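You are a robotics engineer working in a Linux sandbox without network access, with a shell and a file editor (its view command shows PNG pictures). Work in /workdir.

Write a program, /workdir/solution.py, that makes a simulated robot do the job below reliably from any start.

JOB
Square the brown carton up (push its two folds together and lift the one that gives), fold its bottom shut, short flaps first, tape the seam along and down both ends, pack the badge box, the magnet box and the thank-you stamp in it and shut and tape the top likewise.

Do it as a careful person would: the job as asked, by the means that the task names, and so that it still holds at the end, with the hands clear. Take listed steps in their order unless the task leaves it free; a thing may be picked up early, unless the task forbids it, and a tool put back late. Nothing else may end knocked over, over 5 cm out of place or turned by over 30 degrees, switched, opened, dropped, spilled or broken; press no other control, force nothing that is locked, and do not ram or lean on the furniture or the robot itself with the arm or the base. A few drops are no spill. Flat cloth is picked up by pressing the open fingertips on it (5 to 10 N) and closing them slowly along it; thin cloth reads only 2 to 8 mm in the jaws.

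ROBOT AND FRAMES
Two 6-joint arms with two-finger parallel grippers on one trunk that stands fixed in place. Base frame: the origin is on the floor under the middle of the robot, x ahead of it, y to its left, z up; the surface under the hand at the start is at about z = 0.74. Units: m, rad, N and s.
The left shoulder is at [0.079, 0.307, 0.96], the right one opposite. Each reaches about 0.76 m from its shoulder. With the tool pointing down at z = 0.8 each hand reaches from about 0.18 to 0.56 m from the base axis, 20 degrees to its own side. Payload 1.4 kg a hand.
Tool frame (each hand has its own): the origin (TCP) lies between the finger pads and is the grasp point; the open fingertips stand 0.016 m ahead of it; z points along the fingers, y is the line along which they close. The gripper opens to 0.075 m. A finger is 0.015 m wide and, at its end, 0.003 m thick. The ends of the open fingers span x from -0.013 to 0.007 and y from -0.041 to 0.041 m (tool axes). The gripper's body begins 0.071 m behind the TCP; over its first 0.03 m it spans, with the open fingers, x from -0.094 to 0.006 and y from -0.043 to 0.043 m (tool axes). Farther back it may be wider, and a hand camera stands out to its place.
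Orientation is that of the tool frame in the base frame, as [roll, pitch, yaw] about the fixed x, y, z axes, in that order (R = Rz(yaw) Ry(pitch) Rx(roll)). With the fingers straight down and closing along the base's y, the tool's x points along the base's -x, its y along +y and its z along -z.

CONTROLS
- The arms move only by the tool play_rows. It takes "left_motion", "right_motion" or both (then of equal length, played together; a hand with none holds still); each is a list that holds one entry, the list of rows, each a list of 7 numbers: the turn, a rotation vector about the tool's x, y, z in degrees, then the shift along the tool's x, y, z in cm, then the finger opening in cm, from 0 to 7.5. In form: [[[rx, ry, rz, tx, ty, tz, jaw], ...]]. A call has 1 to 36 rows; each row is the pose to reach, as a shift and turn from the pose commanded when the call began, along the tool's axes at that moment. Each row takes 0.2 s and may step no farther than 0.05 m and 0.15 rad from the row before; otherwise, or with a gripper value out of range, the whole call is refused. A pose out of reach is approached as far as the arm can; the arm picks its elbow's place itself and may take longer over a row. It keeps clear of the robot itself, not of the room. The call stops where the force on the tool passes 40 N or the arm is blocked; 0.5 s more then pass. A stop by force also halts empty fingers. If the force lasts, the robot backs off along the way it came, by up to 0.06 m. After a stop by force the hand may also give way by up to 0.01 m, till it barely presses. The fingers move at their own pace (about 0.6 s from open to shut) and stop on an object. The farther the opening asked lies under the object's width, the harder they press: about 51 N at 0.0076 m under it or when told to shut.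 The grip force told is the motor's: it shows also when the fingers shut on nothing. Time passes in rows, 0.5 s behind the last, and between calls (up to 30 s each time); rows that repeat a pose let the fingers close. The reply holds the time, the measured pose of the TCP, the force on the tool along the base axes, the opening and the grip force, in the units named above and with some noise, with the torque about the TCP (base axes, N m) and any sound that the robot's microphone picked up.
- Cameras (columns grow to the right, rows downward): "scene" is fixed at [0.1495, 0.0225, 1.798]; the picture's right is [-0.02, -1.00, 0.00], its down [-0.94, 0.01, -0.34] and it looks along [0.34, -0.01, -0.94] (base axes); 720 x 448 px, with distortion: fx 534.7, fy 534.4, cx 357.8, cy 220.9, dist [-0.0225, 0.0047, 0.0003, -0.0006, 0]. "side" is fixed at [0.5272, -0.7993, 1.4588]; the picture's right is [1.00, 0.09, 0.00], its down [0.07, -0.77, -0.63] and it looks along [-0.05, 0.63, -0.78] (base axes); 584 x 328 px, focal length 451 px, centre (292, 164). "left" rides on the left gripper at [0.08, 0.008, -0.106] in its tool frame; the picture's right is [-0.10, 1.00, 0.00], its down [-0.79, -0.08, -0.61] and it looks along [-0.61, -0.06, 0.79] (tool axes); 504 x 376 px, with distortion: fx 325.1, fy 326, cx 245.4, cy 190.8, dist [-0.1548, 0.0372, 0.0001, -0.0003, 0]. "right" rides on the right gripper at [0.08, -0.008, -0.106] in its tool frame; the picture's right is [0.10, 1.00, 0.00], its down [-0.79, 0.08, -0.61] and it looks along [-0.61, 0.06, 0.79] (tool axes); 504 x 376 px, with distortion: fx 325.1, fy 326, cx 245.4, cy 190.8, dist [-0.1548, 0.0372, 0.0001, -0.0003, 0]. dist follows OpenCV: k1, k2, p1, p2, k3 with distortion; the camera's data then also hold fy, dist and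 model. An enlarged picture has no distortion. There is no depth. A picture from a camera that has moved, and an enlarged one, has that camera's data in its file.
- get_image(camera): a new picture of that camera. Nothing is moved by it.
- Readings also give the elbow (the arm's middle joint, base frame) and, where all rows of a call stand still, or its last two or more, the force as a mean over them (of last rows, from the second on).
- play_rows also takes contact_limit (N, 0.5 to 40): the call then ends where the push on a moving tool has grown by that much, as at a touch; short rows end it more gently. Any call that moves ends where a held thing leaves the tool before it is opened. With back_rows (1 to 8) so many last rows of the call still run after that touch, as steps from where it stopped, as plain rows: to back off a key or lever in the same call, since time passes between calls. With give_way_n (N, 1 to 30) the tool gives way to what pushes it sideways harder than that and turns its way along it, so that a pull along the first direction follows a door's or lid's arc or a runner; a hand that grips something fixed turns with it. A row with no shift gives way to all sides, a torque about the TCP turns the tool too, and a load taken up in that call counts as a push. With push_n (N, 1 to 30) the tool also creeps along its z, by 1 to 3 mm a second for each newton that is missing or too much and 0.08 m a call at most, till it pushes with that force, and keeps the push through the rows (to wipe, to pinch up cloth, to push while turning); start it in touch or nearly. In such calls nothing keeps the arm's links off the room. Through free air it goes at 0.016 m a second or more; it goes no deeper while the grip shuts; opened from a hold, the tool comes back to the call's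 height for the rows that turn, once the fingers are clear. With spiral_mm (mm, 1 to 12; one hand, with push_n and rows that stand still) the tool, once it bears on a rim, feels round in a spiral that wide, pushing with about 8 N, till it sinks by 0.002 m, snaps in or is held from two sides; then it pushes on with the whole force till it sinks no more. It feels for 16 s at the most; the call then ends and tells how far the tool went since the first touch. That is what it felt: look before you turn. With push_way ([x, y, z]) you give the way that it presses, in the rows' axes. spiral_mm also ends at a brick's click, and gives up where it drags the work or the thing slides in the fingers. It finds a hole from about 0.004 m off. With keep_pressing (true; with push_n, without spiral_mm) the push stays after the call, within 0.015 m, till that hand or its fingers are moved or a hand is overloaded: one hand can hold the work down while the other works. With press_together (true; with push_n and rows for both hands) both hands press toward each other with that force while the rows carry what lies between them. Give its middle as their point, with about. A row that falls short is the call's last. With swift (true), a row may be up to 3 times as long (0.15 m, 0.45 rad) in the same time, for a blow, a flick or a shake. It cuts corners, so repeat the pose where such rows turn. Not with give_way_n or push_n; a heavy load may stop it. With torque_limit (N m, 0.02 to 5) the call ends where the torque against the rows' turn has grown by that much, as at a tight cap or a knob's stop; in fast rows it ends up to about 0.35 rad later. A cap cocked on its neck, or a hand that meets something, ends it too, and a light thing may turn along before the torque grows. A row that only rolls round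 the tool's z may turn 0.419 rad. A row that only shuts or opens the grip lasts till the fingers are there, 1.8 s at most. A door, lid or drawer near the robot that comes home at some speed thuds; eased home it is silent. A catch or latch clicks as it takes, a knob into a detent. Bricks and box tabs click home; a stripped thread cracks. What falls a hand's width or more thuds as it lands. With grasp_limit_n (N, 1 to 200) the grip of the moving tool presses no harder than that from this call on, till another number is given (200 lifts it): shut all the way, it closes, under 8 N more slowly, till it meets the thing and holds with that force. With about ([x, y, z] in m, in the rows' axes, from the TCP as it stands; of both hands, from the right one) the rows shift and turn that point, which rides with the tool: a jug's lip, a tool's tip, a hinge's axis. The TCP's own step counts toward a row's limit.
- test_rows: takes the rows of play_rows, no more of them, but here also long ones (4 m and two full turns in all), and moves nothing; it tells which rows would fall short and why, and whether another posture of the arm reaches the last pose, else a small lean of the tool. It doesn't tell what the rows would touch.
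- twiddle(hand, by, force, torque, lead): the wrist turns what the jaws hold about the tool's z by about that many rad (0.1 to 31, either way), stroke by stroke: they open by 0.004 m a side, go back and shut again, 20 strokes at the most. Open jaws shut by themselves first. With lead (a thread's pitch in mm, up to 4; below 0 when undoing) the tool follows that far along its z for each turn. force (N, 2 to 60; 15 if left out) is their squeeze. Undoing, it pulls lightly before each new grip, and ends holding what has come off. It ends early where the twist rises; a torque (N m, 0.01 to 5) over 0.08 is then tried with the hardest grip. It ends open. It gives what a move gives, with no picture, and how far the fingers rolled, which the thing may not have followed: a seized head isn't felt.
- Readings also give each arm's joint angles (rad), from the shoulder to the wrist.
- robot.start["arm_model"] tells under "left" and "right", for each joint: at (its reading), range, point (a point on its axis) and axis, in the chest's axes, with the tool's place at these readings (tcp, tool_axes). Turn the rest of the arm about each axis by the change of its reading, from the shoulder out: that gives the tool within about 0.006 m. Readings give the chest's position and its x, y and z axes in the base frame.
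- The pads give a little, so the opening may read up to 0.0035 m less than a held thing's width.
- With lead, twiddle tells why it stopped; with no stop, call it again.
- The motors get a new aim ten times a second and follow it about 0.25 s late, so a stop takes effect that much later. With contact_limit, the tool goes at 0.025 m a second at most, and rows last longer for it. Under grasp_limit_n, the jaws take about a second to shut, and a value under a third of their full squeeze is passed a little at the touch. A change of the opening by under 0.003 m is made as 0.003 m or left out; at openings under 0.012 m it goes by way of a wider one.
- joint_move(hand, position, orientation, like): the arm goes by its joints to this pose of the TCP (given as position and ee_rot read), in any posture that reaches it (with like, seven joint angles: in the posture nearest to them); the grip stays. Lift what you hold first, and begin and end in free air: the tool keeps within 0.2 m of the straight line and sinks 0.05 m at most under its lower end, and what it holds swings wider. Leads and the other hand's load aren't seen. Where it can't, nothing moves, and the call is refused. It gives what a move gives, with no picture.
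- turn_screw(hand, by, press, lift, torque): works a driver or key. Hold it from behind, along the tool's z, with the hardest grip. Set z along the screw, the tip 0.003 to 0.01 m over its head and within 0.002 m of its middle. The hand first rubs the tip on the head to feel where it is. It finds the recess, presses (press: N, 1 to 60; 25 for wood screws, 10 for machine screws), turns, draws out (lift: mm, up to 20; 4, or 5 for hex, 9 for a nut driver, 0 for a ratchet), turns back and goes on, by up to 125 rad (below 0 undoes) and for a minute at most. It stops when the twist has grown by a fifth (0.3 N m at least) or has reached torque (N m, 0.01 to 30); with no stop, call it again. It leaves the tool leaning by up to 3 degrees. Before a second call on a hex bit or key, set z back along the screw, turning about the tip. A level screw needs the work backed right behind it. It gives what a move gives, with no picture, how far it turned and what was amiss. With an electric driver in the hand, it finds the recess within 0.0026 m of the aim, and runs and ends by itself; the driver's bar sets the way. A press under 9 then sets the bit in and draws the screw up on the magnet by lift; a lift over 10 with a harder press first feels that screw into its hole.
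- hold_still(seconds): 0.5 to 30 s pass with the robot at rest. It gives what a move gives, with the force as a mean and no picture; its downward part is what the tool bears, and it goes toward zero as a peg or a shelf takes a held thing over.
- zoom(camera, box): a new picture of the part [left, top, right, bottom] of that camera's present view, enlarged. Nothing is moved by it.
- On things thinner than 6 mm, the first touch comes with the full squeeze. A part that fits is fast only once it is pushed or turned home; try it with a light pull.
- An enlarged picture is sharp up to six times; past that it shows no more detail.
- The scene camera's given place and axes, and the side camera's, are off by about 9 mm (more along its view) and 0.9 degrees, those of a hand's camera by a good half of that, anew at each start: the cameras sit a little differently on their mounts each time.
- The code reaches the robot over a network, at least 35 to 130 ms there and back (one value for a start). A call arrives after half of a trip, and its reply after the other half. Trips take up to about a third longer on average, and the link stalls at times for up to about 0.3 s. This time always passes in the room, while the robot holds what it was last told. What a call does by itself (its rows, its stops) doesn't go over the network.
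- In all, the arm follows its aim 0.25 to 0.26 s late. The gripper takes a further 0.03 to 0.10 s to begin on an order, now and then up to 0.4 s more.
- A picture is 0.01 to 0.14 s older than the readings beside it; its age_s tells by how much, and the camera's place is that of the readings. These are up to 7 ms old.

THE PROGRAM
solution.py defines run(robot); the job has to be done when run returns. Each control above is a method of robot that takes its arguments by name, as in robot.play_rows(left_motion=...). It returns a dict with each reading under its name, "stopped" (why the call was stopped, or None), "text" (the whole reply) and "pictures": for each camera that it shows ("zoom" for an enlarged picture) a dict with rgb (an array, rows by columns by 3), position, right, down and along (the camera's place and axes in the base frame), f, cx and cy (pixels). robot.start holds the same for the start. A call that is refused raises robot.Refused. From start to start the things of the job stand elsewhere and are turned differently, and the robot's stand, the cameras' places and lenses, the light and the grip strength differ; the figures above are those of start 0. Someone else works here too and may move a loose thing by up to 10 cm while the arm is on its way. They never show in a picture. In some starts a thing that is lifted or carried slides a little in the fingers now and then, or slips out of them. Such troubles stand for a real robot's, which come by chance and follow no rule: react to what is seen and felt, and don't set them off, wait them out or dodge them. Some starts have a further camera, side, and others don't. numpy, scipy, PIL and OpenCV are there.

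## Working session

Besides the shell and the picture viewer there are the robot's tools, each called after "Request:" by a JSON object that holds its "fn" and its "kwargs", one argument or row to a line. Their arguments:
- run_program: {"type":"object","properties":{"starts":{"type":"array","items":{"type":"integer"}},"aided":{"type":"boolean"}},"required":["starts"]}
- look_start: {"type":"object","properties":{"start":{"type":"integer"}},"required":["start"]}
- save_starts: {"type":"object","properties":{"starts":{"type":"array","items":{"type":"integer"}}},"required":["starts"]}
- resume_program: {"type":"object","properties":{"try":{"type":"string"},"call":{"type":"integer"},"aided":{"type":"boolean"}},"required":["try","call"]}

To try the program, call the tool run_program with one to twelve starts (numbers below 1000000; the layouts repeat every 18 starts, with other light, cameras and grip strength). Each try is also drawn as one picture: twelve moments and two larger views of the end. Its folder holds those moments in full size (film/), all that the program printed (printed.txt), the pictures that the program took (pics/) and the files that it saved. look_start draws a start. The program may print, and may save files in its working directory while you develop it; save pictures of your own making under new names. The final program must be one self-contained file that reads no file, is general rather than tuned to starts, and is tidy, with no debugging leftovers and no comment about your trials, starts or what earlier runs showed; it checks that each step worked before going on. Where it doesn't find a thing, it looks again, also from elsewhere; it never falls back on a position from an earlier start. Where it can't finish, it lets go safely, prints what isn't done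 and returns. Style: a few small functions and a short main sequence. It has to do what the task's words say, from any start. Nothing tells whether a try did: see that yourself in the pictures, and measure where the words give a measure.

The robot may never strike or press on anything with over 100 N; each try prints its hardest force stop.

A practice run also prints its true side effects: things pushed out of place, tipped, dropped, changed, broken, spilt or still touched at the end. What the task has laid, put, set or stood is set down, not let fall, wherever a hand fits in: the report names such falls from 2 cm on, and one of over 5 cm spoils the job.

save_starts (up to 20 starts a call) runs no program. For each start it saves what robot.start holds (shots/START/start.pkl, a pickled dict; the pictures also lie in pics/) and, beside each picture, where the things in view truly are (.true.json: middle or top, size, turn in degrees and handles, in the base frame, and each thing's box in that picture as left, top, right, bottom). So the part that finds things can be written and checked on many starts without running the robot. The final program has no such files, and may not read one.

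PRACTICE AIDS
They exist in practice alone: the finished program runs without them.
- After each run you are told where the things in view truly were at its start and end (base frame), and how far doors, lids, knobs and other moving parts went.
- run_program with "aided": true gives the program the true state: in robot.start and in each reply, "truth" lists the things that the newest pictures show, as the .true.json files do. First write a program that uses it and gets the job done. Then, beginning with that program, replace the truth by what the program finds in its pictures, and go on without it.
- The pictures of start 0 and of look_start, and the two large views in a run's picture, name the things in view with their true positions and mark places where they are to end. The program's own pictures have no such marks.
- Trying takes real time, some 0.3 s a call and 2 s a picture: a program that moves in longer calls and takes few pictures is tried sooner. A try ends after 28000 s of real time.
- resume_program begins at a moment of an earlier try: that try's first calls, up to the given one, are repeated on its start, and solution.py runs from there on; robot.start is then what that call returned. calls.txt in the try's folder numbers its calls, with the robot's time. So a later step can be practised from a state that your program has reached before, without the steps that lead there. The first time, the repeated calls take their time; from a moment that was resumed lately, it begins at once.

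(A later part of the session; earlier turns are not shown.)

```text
truly, at the end (base frame, m): brown carton middle [0.357, 0.029, 0.792], turned 20.0 degrees; badge box middle [0.386, -0.018, 0.763], turned 22.0 degrees; brown carton inside top [0.383, -0.043, 0.748], turned 20.0 degrees; magnet box middle [0.378, 0.363, 0.757], turned -176.0 degrees; thank-you stamp middle [0.487, 0.325, 0.752], turned -179.0 degrees; brown carton back top flap middle [0.415, -0.112, 0.881], turned to 1.2 degrees (shut 90.0, open 0.0); brown carton left top flap middle [0.281, -0.08, 0.877], turned to -0.0 degrees (shut 90.0, open 0.0); teal tape gun middle [0.45, -0.497, 0.769], turned 24.0 degrees; brown carton front top flap middle [0.357, 0.029, 0.881], turned to -0.8 degrees (shut 90.0, open 0.0); brown carton back wall middle [0.416, -0.113, 0.792], turned to 92.6 degrees (shut 90.0, open 0.0); brown carton left wall middle [0.281, -0.08, 0.792], turned to 87.4 degrees (shut 90.0, open 0.0); brown carton left bottom flap middle [0.317, -0.066, 0.749], turned to 95.0 degrees (shut 90.0, open 0.0)
truly, parts that move: brown carton left bottom flap turns from 90 (shut) to 0 (open) degrees: 0 at the start, 0 to 167.1 on the way, 95 at the end; brown carton front bottom flap turns from 90 (shut) to 0 (open) degrees: 0 at the start, -1.5 to 90.5 on the way, 90.4 at the end; brown carton left wall turns from 90 (shut) to 0 (open) degrees: 2 at the start, 2 to 135 on the way, 87.4 at the end; brown carton back bottom flap turns from 90 (shut) to 0 (open) degrees: 0 at the start, -21.2 to 90.5 on the way, 90.4 at the end; brown carton left top flap turns from 90 (shut) to 0 (open) degrees: 0 at the start, 0 to 0 on the way, -0 at the end; brown carton front top flap turns from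 90 (shut) to 0 (open) degrees: 0 at the start, -0.8 to 3.7 on the way, -0.8 at the end; brown carton back wall turns from 90 (shut) to 0 (open) degrees: 178 at the start, 45 to 178 on the way, 92.6 at the end; brown carton back top flap turns from 90 (shut) to 0 (open) degrees: 0 at the start, -0.5 to 7.2 on the way, 1.2 at the end
pack: stopped in row 6 (left hand): the held thing left the tool; the commanded pose is now the measured one
pack: the magnet box is nowhere to be seen
pack: the magnet box is nowhere to be seen
pack: the magnet box is nowhere to be seen
pack: the magnet box is nowhere to be seen
pack: the magnet box is nowhere to be seen
pack: the magnet box is nowhere to be seen
Not done: pack the three things; fold the top's short flaps; fold the top's long flaps; tape the top

start 85: the program ran to its end; ended at 1523 s after 924 calls; force stops 0; side effects: none; picture: runs/127_start85/film.png
truly, at the start (base frame, m): brown carton middle [0.513, -0.089, 0.742], turned -95.0 degrees; badge box middle [0.316, 0.065, 0.755], turned -110.0 degrees; brown carton inside top [0.469, -0.085, 0.818], turned -95.0 degrees; magnet box middle [0.428, 0.133, 0.757], turned -24.0 degrees; thank-you stamp middle [0.549, 0.076, 0.752], turned 171.0 degrees; brown carton back bottom flap middle [0.412, -0.231, 0.751], turned to 0.0 degrees (shut 90.0, open 0.0); brown carton front bottom flap middle [0.425, -0.081, 0.742], turned to 0.0 degrees (shut 90.0, open 0.0); brown carton left bottom flap middle [0.432, -0.047, 0.748], turned to 0.0 degrees (shut 90.0, open 0.0); brown carton right bottom flap middle [0.413, -0.266, 0.744], turned to -0.0 degrees (shut 90.0, open 0.0); brown carton back wall middle [0.501, -0.238, 0.751], turned to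 178.0 degrees (shut 90.0, open 0.0); brown carton left wall middle [0.516, -0.054, 0.748], turned to 2.0 degrees (shut 90.0, open 0.0); brown carton right wall middle [0.498, -0.273, 0.744], turned to 2.0 degrees (shut 90.0, open 0.0); brown carton back top flap middle [0.589, -0.245, 0.751], turned to 0.0 degrees (shut 90.0, open 0.0); brown carton front top flap middle [0.602, -0.096, 0.742], turned to 0.0 degrees (shut 90.0, open 0.0); brown carton left top flap middle [0.601, -0.061, 0.748], turned to 0.0 degrees (shut 90.0, open 0.0); brown carton right top flap middle [0.583, -0.28, 0.744], turned to -0.0 degrees (shut 90.0, open 0.0)
truly, at the end (base frame, m): brown carton middle [0.362, 0.031, 0.792], turned 17.0 degrees; badge box middle [0.383, -0.013, 0.76], turned -160.0 degrees; brown carton inside top [0.385, -0.042, 0.748], turned 17.0 degrees; magnet box middle [0.406, -0.068, 0.763], turned 18.0 degrees; thank-you stamp middle [0.385, -0.013, 0.788], turned -162.0 degrees; teal tape gun middle [0.456, -0.469, 0.769], turned 31.0 degrees; brown carton left top flap middle [0.317, -0.061, 0.836], turned to 94.9 degrees (shut 90.0, open 0.0); brown carton back top flap middle [0.403, -0.077, 0.843], turned to 90.6 degrees (shut 90.0, open 0.0); brown carton back wall middle [0.414, -0.113, 0.792], turned to 92.6 degrees (shut 90.0, open 0.0); brown carton left wall middle [0.282, -0.074, 0.792], turned to 87.4 degrees (shut 90.0, open 0.0); brown carton front top flap middle [0.374, -0.005, 0.843], turned to 90.4 degrees (shut 90.0, open 0.0)
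truly, parts that move: brown carton back bottom flap turns from 90 (shut) to 0 (open) degrees: 0 at the start, -22.3 to 90.5 on the way, 90 at the end; brown carton front bottom flap turns from 90 (shut) to 0 (open) degrees: 0 at the start, -1.4 to 90.5 on the way, 90 at the end; brown carton left bottom flap turns from 90 (shut) to 0 (open) degrees: 0 at the start, 0 to 167 on the way, 93.3 at the end; brown carton right bottom flap turns from 90 (shut) to 0 (open) degrees: -0 at the start, -0 to 166.7 on the way, 89.7 at the end; brown carton back wall turns from 90 (shut) to 0 (open) degrees: 178 at the start, 45 to 178 on the way, 92.6 at the end; brown carton left wall turns from 90 (shut) to 0 (open) degrees: 2 at the start, 2 to 135 on the way, 87.4 at the end; brown carton right wall turns from 90 (shut) to 0 (open) degrees: 2 at the start, 2 to 135 on the way, 87.4 at the end; brown carton back top flap turns from 90 (shut) to 0 (open) degrees: 0 at the start, -1.1 to 90.6 on the way, 90.6 at the end
tape: a long flap is not shut
tape: stopped in row 6 (right hand): the held thing left the tool; the commanded pose is now the measured one
tape: the long flaps do not go down
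tape: the long flaps do not go down
tape: stopped in row 5 (right hand): the held thing left the tool; the commanded pose is now the measured one
tape: the long flaps do not go down
The carton is packed and taped shut.

start 86: the program ran to its end; ended at 877 s after 538 calls; force stops 0; side effects: none; picture: runs/127_start86/film.png
truly, at the start (base frame, m): badge box middle [0.451, -0.01, 0.755], turned -33.0 degrees; brown carton inside top [0.414, -0.192, 0.818], turned -112.0 degrees; magnet box middle [0.436, 0.163, 0.757], turned 96.0 degrees; thank-you stamp middle [0.701, 0.06, 0.752], turned -178.0 degrees; brown carton back bottom flap middle [0.318, -0.314, 0.751], turned to 0.0 degrees (shut 90.0, open 0.0); brown carton front bottom flap middle [0.373, -0.175, 0.742], turned to 0.0 degrees (shut 90.0, open 0.0); brown carton left bottom flap middle [0.39, -0.144, 0.748], turned to 0.0 degrees (shut 90.0, open 0.0); brown carton right bottom flap middle [0.308, -0.348, 0.744], turned to -0.0 degrees (shut 90.0, open 0.0); brown carton back wall middle [0.4, -0.347, 0.751], turned to 178.0 degrees (shut 90.0, open 0.0); brown carton left wall middle [0.469, -0.175, 0.748], turned to 2.0 degrees (shut 90.0, open 0.0); brown carton right wall middle [0.387, -0.38, 0.744], turned to 2.0 degrees (shut 90.0, open 0.0); brown carton back top flap middle [0.483, -0.38, 0.751], turned to 0.0 degrees (shut 90.0, open 0.0); brown carton front top flap middle [0.538, -0.241, 0.742], turned to 0.0 degrees (shut 90.0, open 0.0); brown carton left top flap middle [0.548, -0.207, 0.748], turned to 0.0 degrees (shut 90.0, open 0.0)
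truly, at the end (base frame, m): brown carton middle [0.366, 0.036, 0.792], turned 18.0 degrees; badge box middle [0.389, -0.005, 0.761], turned 20.0 degrees; brown carton inside top [0.389, -0.037, 0.748], turned 18.0 degrees; magnet box middle [0.411, -0.062, 0.763], turned -161.0 degrees; thank-you stamp middle [0.39, -0.01, 0.788], turned -162.0 degrees; brown carton left top flap middle [0.321, -0.057, 0.834], turned to 97.0 degrees (shut 90.0, open 0.0); brown carton back top flap middle [0.407, -0.072, 0.843], turned to 90.6 degrees (shut 90.0, open 0.0); brown carton back wall middle [0.419, -0.108, 0.792], turned to 92.6 degrees (shut 90.0, open 0.0); brown carton left wall middle [0.286, -0.07, 0.792], turned to 87.4 degrees (shut 90.0, open 0.0); brown carton front top flap middle [0.377, 0.0, 0.843], turned to 90.5 degrees (shut 90.0, open 0.0)
truly, parts that move: brown carton back bottom flap turns from 90 (shut) to 0 (open) degrees: 0 at the start, -21.5 to 90.4 on the way, 90 at the end; brown carton front bottom flap turns from 90 (shut) to 0 (open) degrees: 0 at the start, -1.5 to 90.4 on the way, 90 at the end; brown carton left bottom flap turns from 90 (shut) to 0 (open) degrees: 0 at the start, 0 to 168 on the way, 91.7 at the end; brown carton right bottom flap turns from 90 (shut) to 0 (open) degrees: -0 at the start, -0.1 to 164.8 on the way, 89.7 at the end; brown carton back wall turns from 90 (shut) to 0 (open) degrees: 178 at the start, 45 to 178 on the way, 92.6 at the end; brown carton left wall turns from 90 (shut) to 0 (open) degrees: 2 at the start, 2 to 135 on the way, 87.4 at the end; brown carton right wall turns from 90 (shut) to 0 (open) degrees: 2 at the start, 2 to 135 on the way, 87.4 at the end; brown carton back top flap turns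 from 90 (shut) to 0 (open) degrees: 0 at the start, -2.4 to 90.6 on the way, 90.6 at the end
clear_table: the magnet box is not in the fingers
tape: stopped in row 6 (right hand): the held thing left the tool; the commanded pose is now the measured one
The carton is packed and taped shut.

start 87: the program ran to its end; ended at 814 s after 521 calls; force stops 0; side effects: none; picture: runs/127_start87/film.png
truly, at the start (base frame, m): brown carton middle [0.33, -0.055, 0.742], turned -84.0 degrees; badge box middle [0.413, 0.148, 0.755], turned 78.0 degrees; brown carton inside top [0.286, -0.06, 0.818], turned -84.0 degrees; magnet box middle [0.611, 0.205, 0.757], turned 142.0 degrees; thank-you stamp middle [0.498, 0.107, 0.752], turned 74.0 degrees; brown carton back wall middle [0.346, -0.204, 0.751], turned to 178.0 degrees (shut 90.0, open 0.0); brown carton back bottom flap middle [0.258, -0.213, 0.751], turned to 0.0 degrees (shut 90.0, open 0.0); brown carton front bottom flap middle [0.242, -0.064, 0.742], turned to 0.0 degrees (shut 90.0, open 0.0); brown carton left bottom flap middle [0.242, -0.029, 0.748], turned to 0.0 degrees (shut 90.0, open 0.0); brown carton left wall middle [0.326, -0.02, 0.748], turned to 2.0 degrees (shut 90.0, open 0.0); brown carton right bottom flap middle [0.266, -0.248, 0.744], turned to -0.0 degrees (shut 90.0, open 0.0); brown carton right wall middle [0.35, -0.239, 0.744], turned to 2.0 degrees (shut 90.0, open 0.0); brown carton back top flap middle [0.435, -0.194, 0.751], turned to 0.0 degrees (shut 90.0, open 0.0); brown carton front top flap middle [0.418, -0.045, 0.742], turned to 0.0 degrees (shut 90.0, open 0.0); brown carton left top flap middle [0.411, -0.011, 0.748], turned to 0.0 degrees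 (shut 90.0, open 0.0); brown carton right top flap middle [0.435, -0.229, 0.744], turned to -0.0 degrees (shut 90.0, open 0.0)
truly, at the end (base frame, m): brown carton middle [0.364, 0.027, 0.792], turned 18.0 degrees; badge box middle [0.39, -0.016, 0.761], turned 22.0 degrees; brown carton inside top [0.388, -0.046, 0.748], turned 18.0 degrees; magnet box middle [0.409, -0.072, 0.763], turned -161.0 degrees; thank-you stamp middle [0.393, -0.016, 0.788], turned 18.0 degrees; teal tape gun middle [0.435, -0.462, 0.769], turned -13.0 degrees; brown carton left top flap middle [0.32, -0.066, 0.834], turned to 97.8 degrees (shut 90.0, open 0.0); brown carton back top flap middle [0.406, -0.081, 0.843], turned to 90.6 degrees (shut 90.0, open 0.0); brown carton back wall middle [0.417, -0.117, 0.792], turned to 92.6 degrees (shut 90.0, open 0.0); brown carton left wall middle [0.284, -0.08, 0.792], turned to 87.4 degrees (shut 90.0, open 0.0); brown carton front top flap middle [0.376, -0.009, 0.843], turned to 90.5 degrees (shut 90.0, open 0.0); brown carton left bottom flap middle [0.32, -0.066, 0.75], turned to 96.5 degrees (shut 90.0, open 0.0)
truly, parts that move: brown carton back wall turns from 90 (shut) to 0 (open) degrees: 178 at the start, 45 to 178 on the way, 92.6 at the end; brown carton back bottom flap turns from 90 (shut) to 0 (open) degrees: 0 at the start, -22.1 to 90.7 on the way, 90 at the end; brown carton front bottom flap turns from 90 (shut) to 0 (open) degrees: 0 at the start, -1.5 to 90.6 on the way, 90 at the end; brown carton left bottom flap turns from 90 (shut) to 0 (open) degrees: 0 at the start, 0 to 171.4 on the way, 96.5 at the end; brown carton left wall turns from 90 (shut) to 0 (open) degrees: 2 at the start, 2 to 135 on the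 way, 87.4 at the end; brown carton right bottom flap turns from 90 (shut) to 0 (open) degrees: -0 at the start, -0 to 172 on the way, 89.7 at the end; brown carton right wall turns from 90 (shut) to 0 (open) degrees: 2 at the start, 2 to 135 on the way, 87.4 at the end; brown carton back top flap turns from 90 (shut) to 0 (open) degrees: 0 at the start, -2.7 to 90.6 on the way, 90.6 at the end
The carton is packed and taped shut.

start 88: the program ran to its end; ended at 883 s after 545 calls; force stops 0; side effects: none; picture: runs/127_start88/film.png
truly, at the start (base frame, m): brown carton middle [0.371, -0.258, 0.742], turned -92.0 degrees; badge box middle [0.366, -0.077, 0.755], turned -15.0 degrees; brown carton inside top [0.326, -0.256, 0.818], turned -92.0 degrees; magnet box middle [0.292, 0.034, 0.757], turned 5.0 degrees; thank-you stamp middle [0.272, -0.066, 0.752], turned -148.0 degrees; brown carton back bottom flap middle [0.276, -0.404, 0.751], turned to 0.0 degrees (shut 90.0, open 0.0); brown carton back wall middle [0.365, -0.407, 0.751], turned to 178.0 degrees (shut 90.0, open 0.0); brown carton front bottom flap middle [0.282, -0.254, 0.742], turned to 0.0 degrees (shut 90.0, open 0.0); brown carton left bottom flap middle [0.287, -0.219, 0.748], turned to 0.0 degrees (shut 90.0, open 0.0); brown carton back top flap middle [0.453, -0.411, 0.751], turned to 0.0 degrees (shut 90.0, open 0.0); brown carton left wall middle [0.372, -0.223, 0.748], turned to 2.0 degrees (shut 90.0, open 0.0); brown carton front top flap middle [0.459, -0.261, 0.742], turned to 0.0 degrees (shut 90.0, open 0.0); brown carton left top flap middle [0.457, -0.226, 0.748], turned to 0.0 degrees (shut 90.0, open 0.0); teal tape gun middle [0.385,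 -0.61, 0.769], turned 9.0 degrees
truly, at the end (base frame, m): brown carton middle [0.365, 0.025, 0.792], turned 19.0 degrees; badge box middle [0.388, -0.017, 0.76], turned 25.0 degrees; brown carton inside top [0.39, -0.048, 0.748], turned 19.0 degrees; magnet box middle [0.412, -0.074, 0.763], turned 18.0 degrees; thank-you stamp middle [0.395, -0.024, 0.788], turned -161.0 degrees; brown carton left top flap middle [0.323, -0.07, 0.834], turned to 97.7 degrees (shut 90.0, open 0.0); brown carton back top flap middle [0.409, -0.082, 0.843], turned to 90.5 degrees (shut 90.0, open 0.0); teal tape gun middle [0.383, -0.609, 0.769], turned 10.0 degrees; brown carton back wall middle [0.422, -0.118, 0.792], turned to 92.6 degrees (shut 90.0, open 0.0); brown carton left wall middle [0.288, -0.084, 0.792], turned to 87.4 degrees (shut 90.0, open 0.0); brown carton front top flap middle [0.378, -0.011, 0.843], turned to 90.5 degrees (shut 90.0, open 0.0); brown carton left bottom flap middle [0.323, -0.07, 0.749], turned to 95.0 degrees (shut 90.0, open 0.0)
truly, parts that move: brown carton back bottom flap turns from 90 (shut) to 0 (open) degrees: 0 at the start, -22.2 to 90.6 on the way, 90 at the end; brown carton back wall turns from 90 (shut) to 0 (open) degrees: 178 at the start, 45 to 178 on the way, 92.6 at the end; brown carton front bottom flap turns from 90 (shut) to 0 (open) degrees: 0 at the start, -1.5 to 90.6 on the way, 90 at the end; brown carton left bottom flap turns from 90 (shut) to 0 (open) degrees: 0 at the start, 0 to 168.3 on the way, 95 at the end; brown carton back top flap turns from 90 (shut) to 0 (open) degrees: 0 at the start, -1.2 to 90.6 on the way, 90.5 at the end; brown carton left wall turns from 90 (shut) to 0 (open) degrees: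 2 at the start, 2 to 135 on the way, 87.4 at the end; brown carton front top flap turns from 90 (shut) to 0 (open) degrees: 0 at the start, -1 to 90.5 on the way, 90.5 at the end; brown carton left top flap turns from 90 (shut) to 0 (open) degrees: 0 at the start, 0 to 165.6 on the way, 97.7 at the end
clear_table: the thank-you stamp is not in the fingers
The carton is packed and taped shut.

start 89: the program ran to its end; ended at 894 s after 572 calls; force stops 0; side effects: none; picture: runs/127_start89/film.png
truly, at the start (base frame, m): badge box middle [0.206, 0.041, 0.755], turned -30.0 degrees; brown carton inside top [0.273, -0.254, 0.818], turned -11.0 degrees; magnet box middle [0.327, 0.009, 0.757], turned 89.0 degrees; thank-you stamp middle [0.327, 0.112, 0.752], turned 128.0 degrees; brown carton left top flap middle [0.263, -0.12, 0.748], turned to 0.0 degrees (shut 90.0, open 0.0); brown carton front top flap middle [0.298, -0.123, 0.742], turned to 0.0 degrees (shut 90.0, open 0.0); brown carton left wall middle [0.247, -0.204, 0.748], turned to 2.0 degrees (shut 90.0, open 0.0); brown carton left bottom flap middle [0.231, -0.287, 0.748], turned to 0.0 degrees (shut 90.0, open 0.0); brown carton front bottom flap middle [0.265, -0.298, 0.742], turned to 0.0 degrees (shut 90.0, open 0.0); brown carton back top flap middle [0.446, -0.151, 0.751], turned to 0.0 degrees (shut 90.0, open 0.0); brown carton back bottom flap middle [0.412, -0.326, 0.751], turned to 0.0 degrees (shut 90.0, open 0.0); brown carton back wall middle [0.429, -0.238, 0.751], turned to 178.0 degrees (shut 90.0, open 0.0); brown carton right bottom flap middle [0.447, -0.328, 0.744], turned to -0.0 degrees (shut 90.0, open 0.0); teal tape gun middle [0.433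, -0.545, 0.769], turned -8.0 degrees; leaflet middle [0.68, -0.115, 0.873], turned -94.0 degrees
truly, at the end (base frame, m): brown carton middle [0.367, 0.032, 0.792], turned 20.0 degrees; badge box middle [0.396, -0.011, 0.761], turned 21.0 degrees; brown carton inside top [0.393, -0.04, 0.748], turned 20.0 degrees; magnet box middle [0.415, -0.069, 0.763], turned -159.0 degrees; thank-you stamp middle [0.394, -0.015, 0.788], turned -160.0 degrees; teal tape gun middle [0.441, -0.558, 0.769], turned -7.0 degrees; brown carton left top flap middle [0.326, -0.063, 0.834], turned to 97.6 degrees (shut 90.0, open 0.0); brown carton back top flap middle [0.412, -0.075, 0.843], turned to 90.5 degrees (shut 90.0, open 0.0); brown carton back wall middle [0.425, -0.111, 0.792], turned to 92.6 degrees (shut 90.0, open 0.0); brown carton left wall middle [0.291, -0.077, 0.792], turned to 87.4 degrees (shut 90.0, open 0.0); brown carton front top flap middle [0.38, -0.004, 0.843], turned to 90.5 degrees (shut 90.0, open 0.0)
truly, parts that move: brown carton left top flap turns from 90 (shut) to 0 (open) degrees: 0 at the start, 0 to 168.1 on the way, 97.6 at the end; brown carton front top flap turns from 90 (shut) to 0 (open) degrees: 0 at the start, -1 to 90.5 on the way, 90.5 at the end; brown carton left wall turns from 90 (shut) to 0 (open) degrees: 2 at the start, 2 to 135 on the way, 87.4 at the end; brown carton left bottom flap turns from 90 (shut) to 0 (open) degrees: 0 at the start, 0 to 168.3 on the way, 93.4 at the end; brown carton front bottom flap turns from 90 (shut) to 0 (open) degrees: 0 at the start, -1.4 to 90.6 on the way, 90 at the end; brown carton back top flap turns from 90 (shut) to 0 (open) degrees: 0 at the start, -1.1 to 90.6 on the way, 90.5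 at the end; brown carton back bottom flap turns from 90 (shut) to 0 (open) degrees: 0 at the start, -21.6 to 90.5 on the way, 90 at the end; brown carton back wall turns from 90 (shut) to 0 (open) degrees: 178 at the start, 45 to 178 on the way, 92.6 at the end
clear_table: stopped in row 1 (left hand): the held thing left the tool; the commanded pose is now the measured one
pack: stopped in row 4 (left hand): the held thing left the tool; the commanded pose is now the measured one
pack: stopped in row 3 (left hand): the held thing left the tool; the commanded pose is now the measured one
The carton is packed and taped shut.
```

```bash
cd /workdir && cat src/4_items.py src/8_u_pack.py; ls runs/127_start84 runs/127_start84/pics | tail -50; tail -70 runs/127_start84/calls.txt | cut -c1-160
```

```text
# ---- the three things to pack

GENTLE = 15
ASIDE = 0.3


def spot_item(item, view, near=np.array([0.45, 0.15]), span=0.35):
    return spot(view, item_shape(item), item.colour, near, span, np.arange(-90, 90, 10) * DEG,
                least=1.3 if item is STAMP else 1.0)


def grasps(item, place, ways):
    """For each lean, sideways lean and twist in ways: a pose to look from, and the grasp of an item."""
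    for forward, sideways, twist in ways:
        for yaw in sorted((place[2], place[2] + np.pi), key=lambda yaw: -np.cos(yaw)):
            along = heading(yaw + twist * DEG)
            R = turn(sideways * DEG * along) @ frame(lean(along, forward), cross(Z, along))
            p = on_table(place, max(0.023 + 0.0002 * abs(sideways), item.size[2] - 0.005) - 0.0001 * forward)
            yield [Aim(p - R @ [-0.025, 0, 0.1], R, OPEN), Aim(p, R)]


def drag(rig, item, place):
    """Pulls an item nearer to the middle of the table, with a fingertip on its top."""
    top, way = on_table(place, item.size[2]), np.sign(MIDDLE[0] - place[0]) * X
    plans = [[touch(top + along * way + up * Z, R, -force * Z, 0)
              for along, up, force in ((0.04, 0.06, 0), (0, 0.01, 0), (0, 0, 3), (0.07, 0, 3), (0.07, 0.06, 0))]
             for tilt, skew, roll in product((30, 45, 60), (0, 0.7, -0.7), range(0, 360, 45))
             for R in [frame(lean(skew * Y - way, tilt), Y) @ turn(roll * DEG * Z)]]
    arm, plan = max(((arm, arm.easiest(plans)) for arm in rig.arms), key=lambda pair: pair[0].ease(pair[1]))
    rig.travel({**{other: other.home for other in rig.arms}, arm: plan[0]})
    rig.go(arm, *plan[1:], step=0.01, rows=3)


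def plan_grasp(rig, item, upright, place):
    """The arm and its aims for taking an item: squarely with the left hand if it can, else in any way that holds."""
    ways = [(forward, 0, 0) for forward in ((0,) if upright else (0, 10, 20, 30, -10))]
    plan = rig.left.easiest(grasps(item, place, ways), 0.1, 0.04, above=0.04)
    if plan:
        return rig.left, plan
    twists = (0, 20, -20, 90) if item.size[0] < 0.065 else (0, 20, -20)
    ways = sorted(((forward, sideways, twist) for forward in range(0, 60, 10) for sideways in (0, 15, -15)
                   for twist in twists), key=lambda way: way[0] + 2 * abs(way[1]) + 2 * abs(wrap(way[2], 90)))
    for least in (0.05, -0.02):
        for arm in rig.arms:
            plan = arm.easiest(grasps(item, place, ways), 0.1, least, above=0.005)
            if plan:
                return arm, plan
    drag(rig, item, place)
    raise Trouble(f'the {item.name} lay out of reach')


def reach_for(rig, name, searcher, spotter, planner):
    """Brings open fingers round a thing, looking at it from close by first; returns the arm."""
    place = rig.places.pop(name, None)
    for looks in range(5):
        place = find(rig, searcher, name, spotter) if place is None else place
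        arm, (above, grasp) = planner(place)
        rig.travel({**{other: other.home for other in rig.arms}, arm: above}, hold=1)
        expected, place = place, spotter(rig.look(arm), place, 0.13)
        note('item', name, place)  #dev
        if place is None and looks:
            place = expected  # Glare can hide it from close by, though it was just seen there.
        if place is None:
            continue
        turned = wrap(place[2] - expected[2], np.pi)
        if norm((place - expected)[:2]) < 0.02 and abs(turned) < 0.15:
            R = turn(turned * Z)
            grasp = Aim(on_table(place) + R @ (grasp.p - on_table(expected)), R @ grasp.R, OPEN)
            rig.go(arm, grasp._replace(p=grasp.p + 0.035 * Z), step=0.02)
            rig.settle([arm], 0.003)
            rig.go(arm, grasp, step=0.012)
            rig.places[name] = place
            return arm
    raise Trouble(f'the {name} could not be taken')


def take(rig, item, upright=False):
    """Takes an item; returns the arm that holds it."""
    arm = reach_for(rig, item.name, rig.left, partial(spot_item, item), partial(plan_grasp, rig, item, upright))
    rig.grip([arm], 0, rows=5, grasp_limit_n=GENTLE)
    check(0.018 < arm.gap < 0.07, f'the {item.name} is not in the fingers')
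    arm.taken_from = arm.aim
    return arm


def let_go(rig, arm, jaw):
    arm.taken_from = None
    rig.grip([arm], jaw, grasp_limit_n=200)


def put_back(rig, arm):
    """Sets what a hand holds down where it was taken from."""
    p, R = arm.taken_from[:2]
    rig.travel({arm: arm.above(arm.taken_from, 0.15)})
    rig.go(arm, Aim(p + 0.03 * Z, R), step=0.02)
    rig.go(arm, Aim(p + 0.002 * Z, R), step=0.007)
    arm.weight = 0.0
    rig.go(arm, Aim(p, R), rows=2)
    let_go(rig, arm, arm.gap + 0.028)
    rig.go(arm, arm.above(arm.aim, 0.08), hold=0)


def free_spots(rig, item):
    """Places with room for an item, those well to the left first."""
    others = [rig.places[other.name][:2] for other in ITEMS if other is not item and other.name in rig.places]
    x, y, yaw = rig.places['carton']
    spots = [np.array([ahead, left]) for left in (0.325, 0.37, 0.25, 0.18, 0.11, 0.04, -0.02)
             for ahead in np.arange(0.28, 0.53, 0.02)]
    return [spot for spot in spots if all(norm(spot - other) > 0.098 for other in others)
            and (np.abs((spot - [x, y]) @ turn(yaw * Z)[:2, :2]) > [0.185, 0.24]).any()]


def set_aside(rig, item, arm):
    """Sets the item in the hand down as far out of the carton's way as the arm can."""
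    held, yaw = arm.aim, wrap(rig.places[item.name][2], np.pi)
    down, = arm.easiest(([Aim(on_table(spot, held.p[2] - TABLE + 0.002), turn(by * Z) @ held.R)]
                         for spot in free_spots(rig, item) for by in (-yaw, np.pi - yaw, -yaw / 2)), 0.05, above=0.005)
    rig.go(arm, Aim(held.p + 0.045 * Z, held.R), Aim(down.p + 0.045 * Z, down.R), swing=0.14, hold=0)
    check(arm.gap > 0.018, f'the {item.name} slipped from the fingers')
    rig.go(arm, down, step=0.012)
    let_go(rig, arm, OPEN)
    rig.go(arm, arm.above(down, 0.08), hold=0)
    rig.places[item.name] = np.r_[down.p[:2], yaw + turn_of(down.R @ held.R.T)[2]]


def clear_table(rig):
    """Makes room for the carton."""
    rig.rest()
    view = rig.overview()
    for item in ITEMS:
        place = spot_item(item, view)
        rig.places[item.name] = find(rig, rig.left, item.name, partial(spot_item, item)) if place is None else place
    for item in sorted(ITEMS, key=lambda item: norm(rig.places[item.name][:2] - [0.3, ASIDE])):
        for _ in range(3):
            x, y, _ = rig.places[item.name]
            if y < ASIDE or not 0.27 < x < 0.53:
                set_aside(rig, item, take(rig, item))



# ---- packing

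Slot = namedtuple('Slot', 'item v level lean')
SLOTS = Slot(BADGE, 0.025, 0, 0), Slot(MAGNET, -0.035, 0, 7), Slot(STAMP, 0.023, BADGE.size[2], 0)
FLOOR = TABLE + 2 * CARD + 0.001


def take_upright(rig, item):
    """Takes an item from straight above with the left hand, after laying it within that hand's reach if need be."""
    for _ in range(3):
        arm = take(rig, item, upright=True)
        along = heading(rig.places[item.name][2])
        if arm is rig.left and arm.aim.R[2, 2] < -0.999 and abs(arm.aim.R[:, 0] @ along) > 0.99:
            return arm
        set_aside(rig, item, arm)
    raise Trouble(f'the {item.name} cannot be taken from above')


def way_in(box, slot, height):
    """The aims that lower the hand to a slot. It only just fits in the carton, lengthwise."""
    levels = 0.975, 0.89, 0.835, FLOOR + slot.level + height
    return [Aim(box.at(0.006, share * slot.v, z - box.c[2]), turn(-(slot.lean + more) * DEG * box.u) @ frame(-Z, box.v))
            for z, share, more in zip(levels, (0.5, 0.8, 1, 1), (16, 6, 0, 0))]


def seen_inside(rig, box, item):
    view = rig.overview(box.c, 0.4)
    u, v = np.meshgrid(np.arange(-0.105, 0.105, 0.002), np.arange(-0.072, 0.072, 0.002))
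    area = sample(view.mask(item.colour), view.project(box.at(u[..., None], v[..., None], -0.065))).sum() * 0.002 ** 2
    note('inside', item.name, round(area / item.size[0] / item.size[1], 2))  #dev
    return area > 0.15 * item.size[0] * item.size[1]


def put_in(rig, slot):
    item = slot.item
    arm = take_upright(rig, item)
    del rig.places[item.name]
    rig.shift({arm: 0.09 * Z})
    box = find_box(rig)
    way = way_in(box, slot, arm.taken_from.p[2] - TABLE)
    check(arm.ease(way) > -0.15, 'the carton is out of reach')
    try:
        rig.travel({arm: way[0]}, hold=1)
        check(arm.gap > 0.018, f'the {item.name} slipped from the fingers')
        rig.go(arm, *way[1:3], step=0.015)
        rig.settle([arm])
        rig.go(arm, way[3], step=0.008)
        note('in', rig.look(arm) and item.name)  #dev
        check(arm.pose()[0][2] < way[3].p[2] + 0.02, f'the {item.name} does not go down into the carton')
        let_go(rig, arm, item.size[1] + 0.008)
    finally:
        if not arm.taken_from or arm.gap < 0.018 and abs((arm.point() - box.c) @ box.v) < 0.045:
            rig.packed.append(item.name)
    rig.go(arm, *way[2::-1], step=0.02, hold=0)


def retrieve(rig, box, item):
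    """Finds an item that has gone astray. If it lies by the carton, slides that away and lays the item aside."""
    place = rig.places[item.name] = find(rig, rig.left, item.name, partial(spot_item, item))
    u, v = (on_table(place) - box.c) @ np.column_stack([box.u, box.v])
    if abs(u) < 0.19 and abs(v) < 0.17:
        slide(rig, box.place, box.place - np.sign(v) * min(0.19 - abs(v), 0.11) * box.v)
        set_aside(rig, item, take(rig, item))
        bring_to_work_place(rig)


def pack(rig):
    """Sets the two boxes side by side in the carton, and the stamp on top."""
    for slot in SLOTS:
        box, item = bring_to_work_place(rig), slot.item
        if item.name in rig.packed or item is not STAMP and seen_inside(rig, box, item):
            continue
        if item.name not in rig.places:
            retrieve(rig, box, item)
        put_in(rig, slot)
458_left.json
458_left.png
460_scene.json
460_scene.png
461_left.json
461_left.png
463_scene.json
463_scene.png
464_left.json
464_left.png
472_zoom.json
472_zoom.png
473_zoom.json
473_zoom.png
474_zoom.json
474_zoom.png
475_scene.json
475_scene.png
477_scene.json
477_scene.png
478_left.json
478_left.png
480_scene.json
480_scene.png
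481_left.json
481_left.png
483_scene.json
483_scene.png
484_left.json
484_left.png
492_zoom.json
492_zoom.png
493_zoom.json
493_zoom.png
494_zoom.json
494_zoom.png
495_scene.json
495_scene.png
497_scene.json
497_scene.png
498_left.json
498_left.png
500_scene.json
500_scene.png
501_left.json
501_left.png
503_scene.json
503_scene.png
504_left.json
504_left.png
399 627.9 s play_rows
400 628.0 s get_image
401 628.2 s get_image
402 629.5 s play_rows
403 631.0 s play_rows
404 632.4 s play_rows
405 633.9 s play_rows
406 635.4 s play_rows
407 637.3 s joint_move
408 638.1 s joint_move
409 638.3 s zoom
410 638.9 s zoom
411 639.5 s zoom
412 639.8 s get_image
413 643.5 s play_rows
414 643.6 s get_image
415 643.9 s get_image
416 646.2 s play_rows
417 646.3 s get_image
418 646.5 s get_image
419 650.5 s play_rows
420 650.6 s get_image
421 650.9 s get_image
422 652.2 s play_rows
423 653.7 s play_rows
424 655.1 s play_rows
425 656.6 s play_rows
426 658.0 s play_rows
427 659.9 s joint_move
428 660.8 s joint_move
429 660.9 s zoom
430 661.5 s zoom
431 662.1 s zoom
432 662.3 s get_image
433 666.0 s play_rows
434 666.2 s get_image
435 666.4 s get_image
436 668.7 s play_rows
437 668.8 s get_image
438 669.0 s get_image
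439 673.0 s play_rows
440 673.1 s get_image
441 673.3 s get_image
442 674.6 s play_rows
443 676.1 s play_rows
444 677.5 s play_rows
445 679.0 s play_rows
446 680.5 s play_rows
447 682.5 s joint_move
448 683.3 s joint_move
449 683.5 s zoom
450 684.2 s zoom
451 684.8 s zoom
452 685.0 s get_image
453 688.7 s play_rows
454 688.9 s get_image
455 689.0 s get_image
456 691.4 s play_rows
457 691.5 s get_image
458 691.7 s get_image
459 695.6 s play_rows
460 695.8 s get_image
461 696.0 s get_image
462 697.3 s play_rows
463 698.8 s play_rows
464 700.2 s play_rows
465 701.7 s play_rows
466 703.2 s play_rows
467 705.1 s joint_move
468 705.9 s joint_move
```

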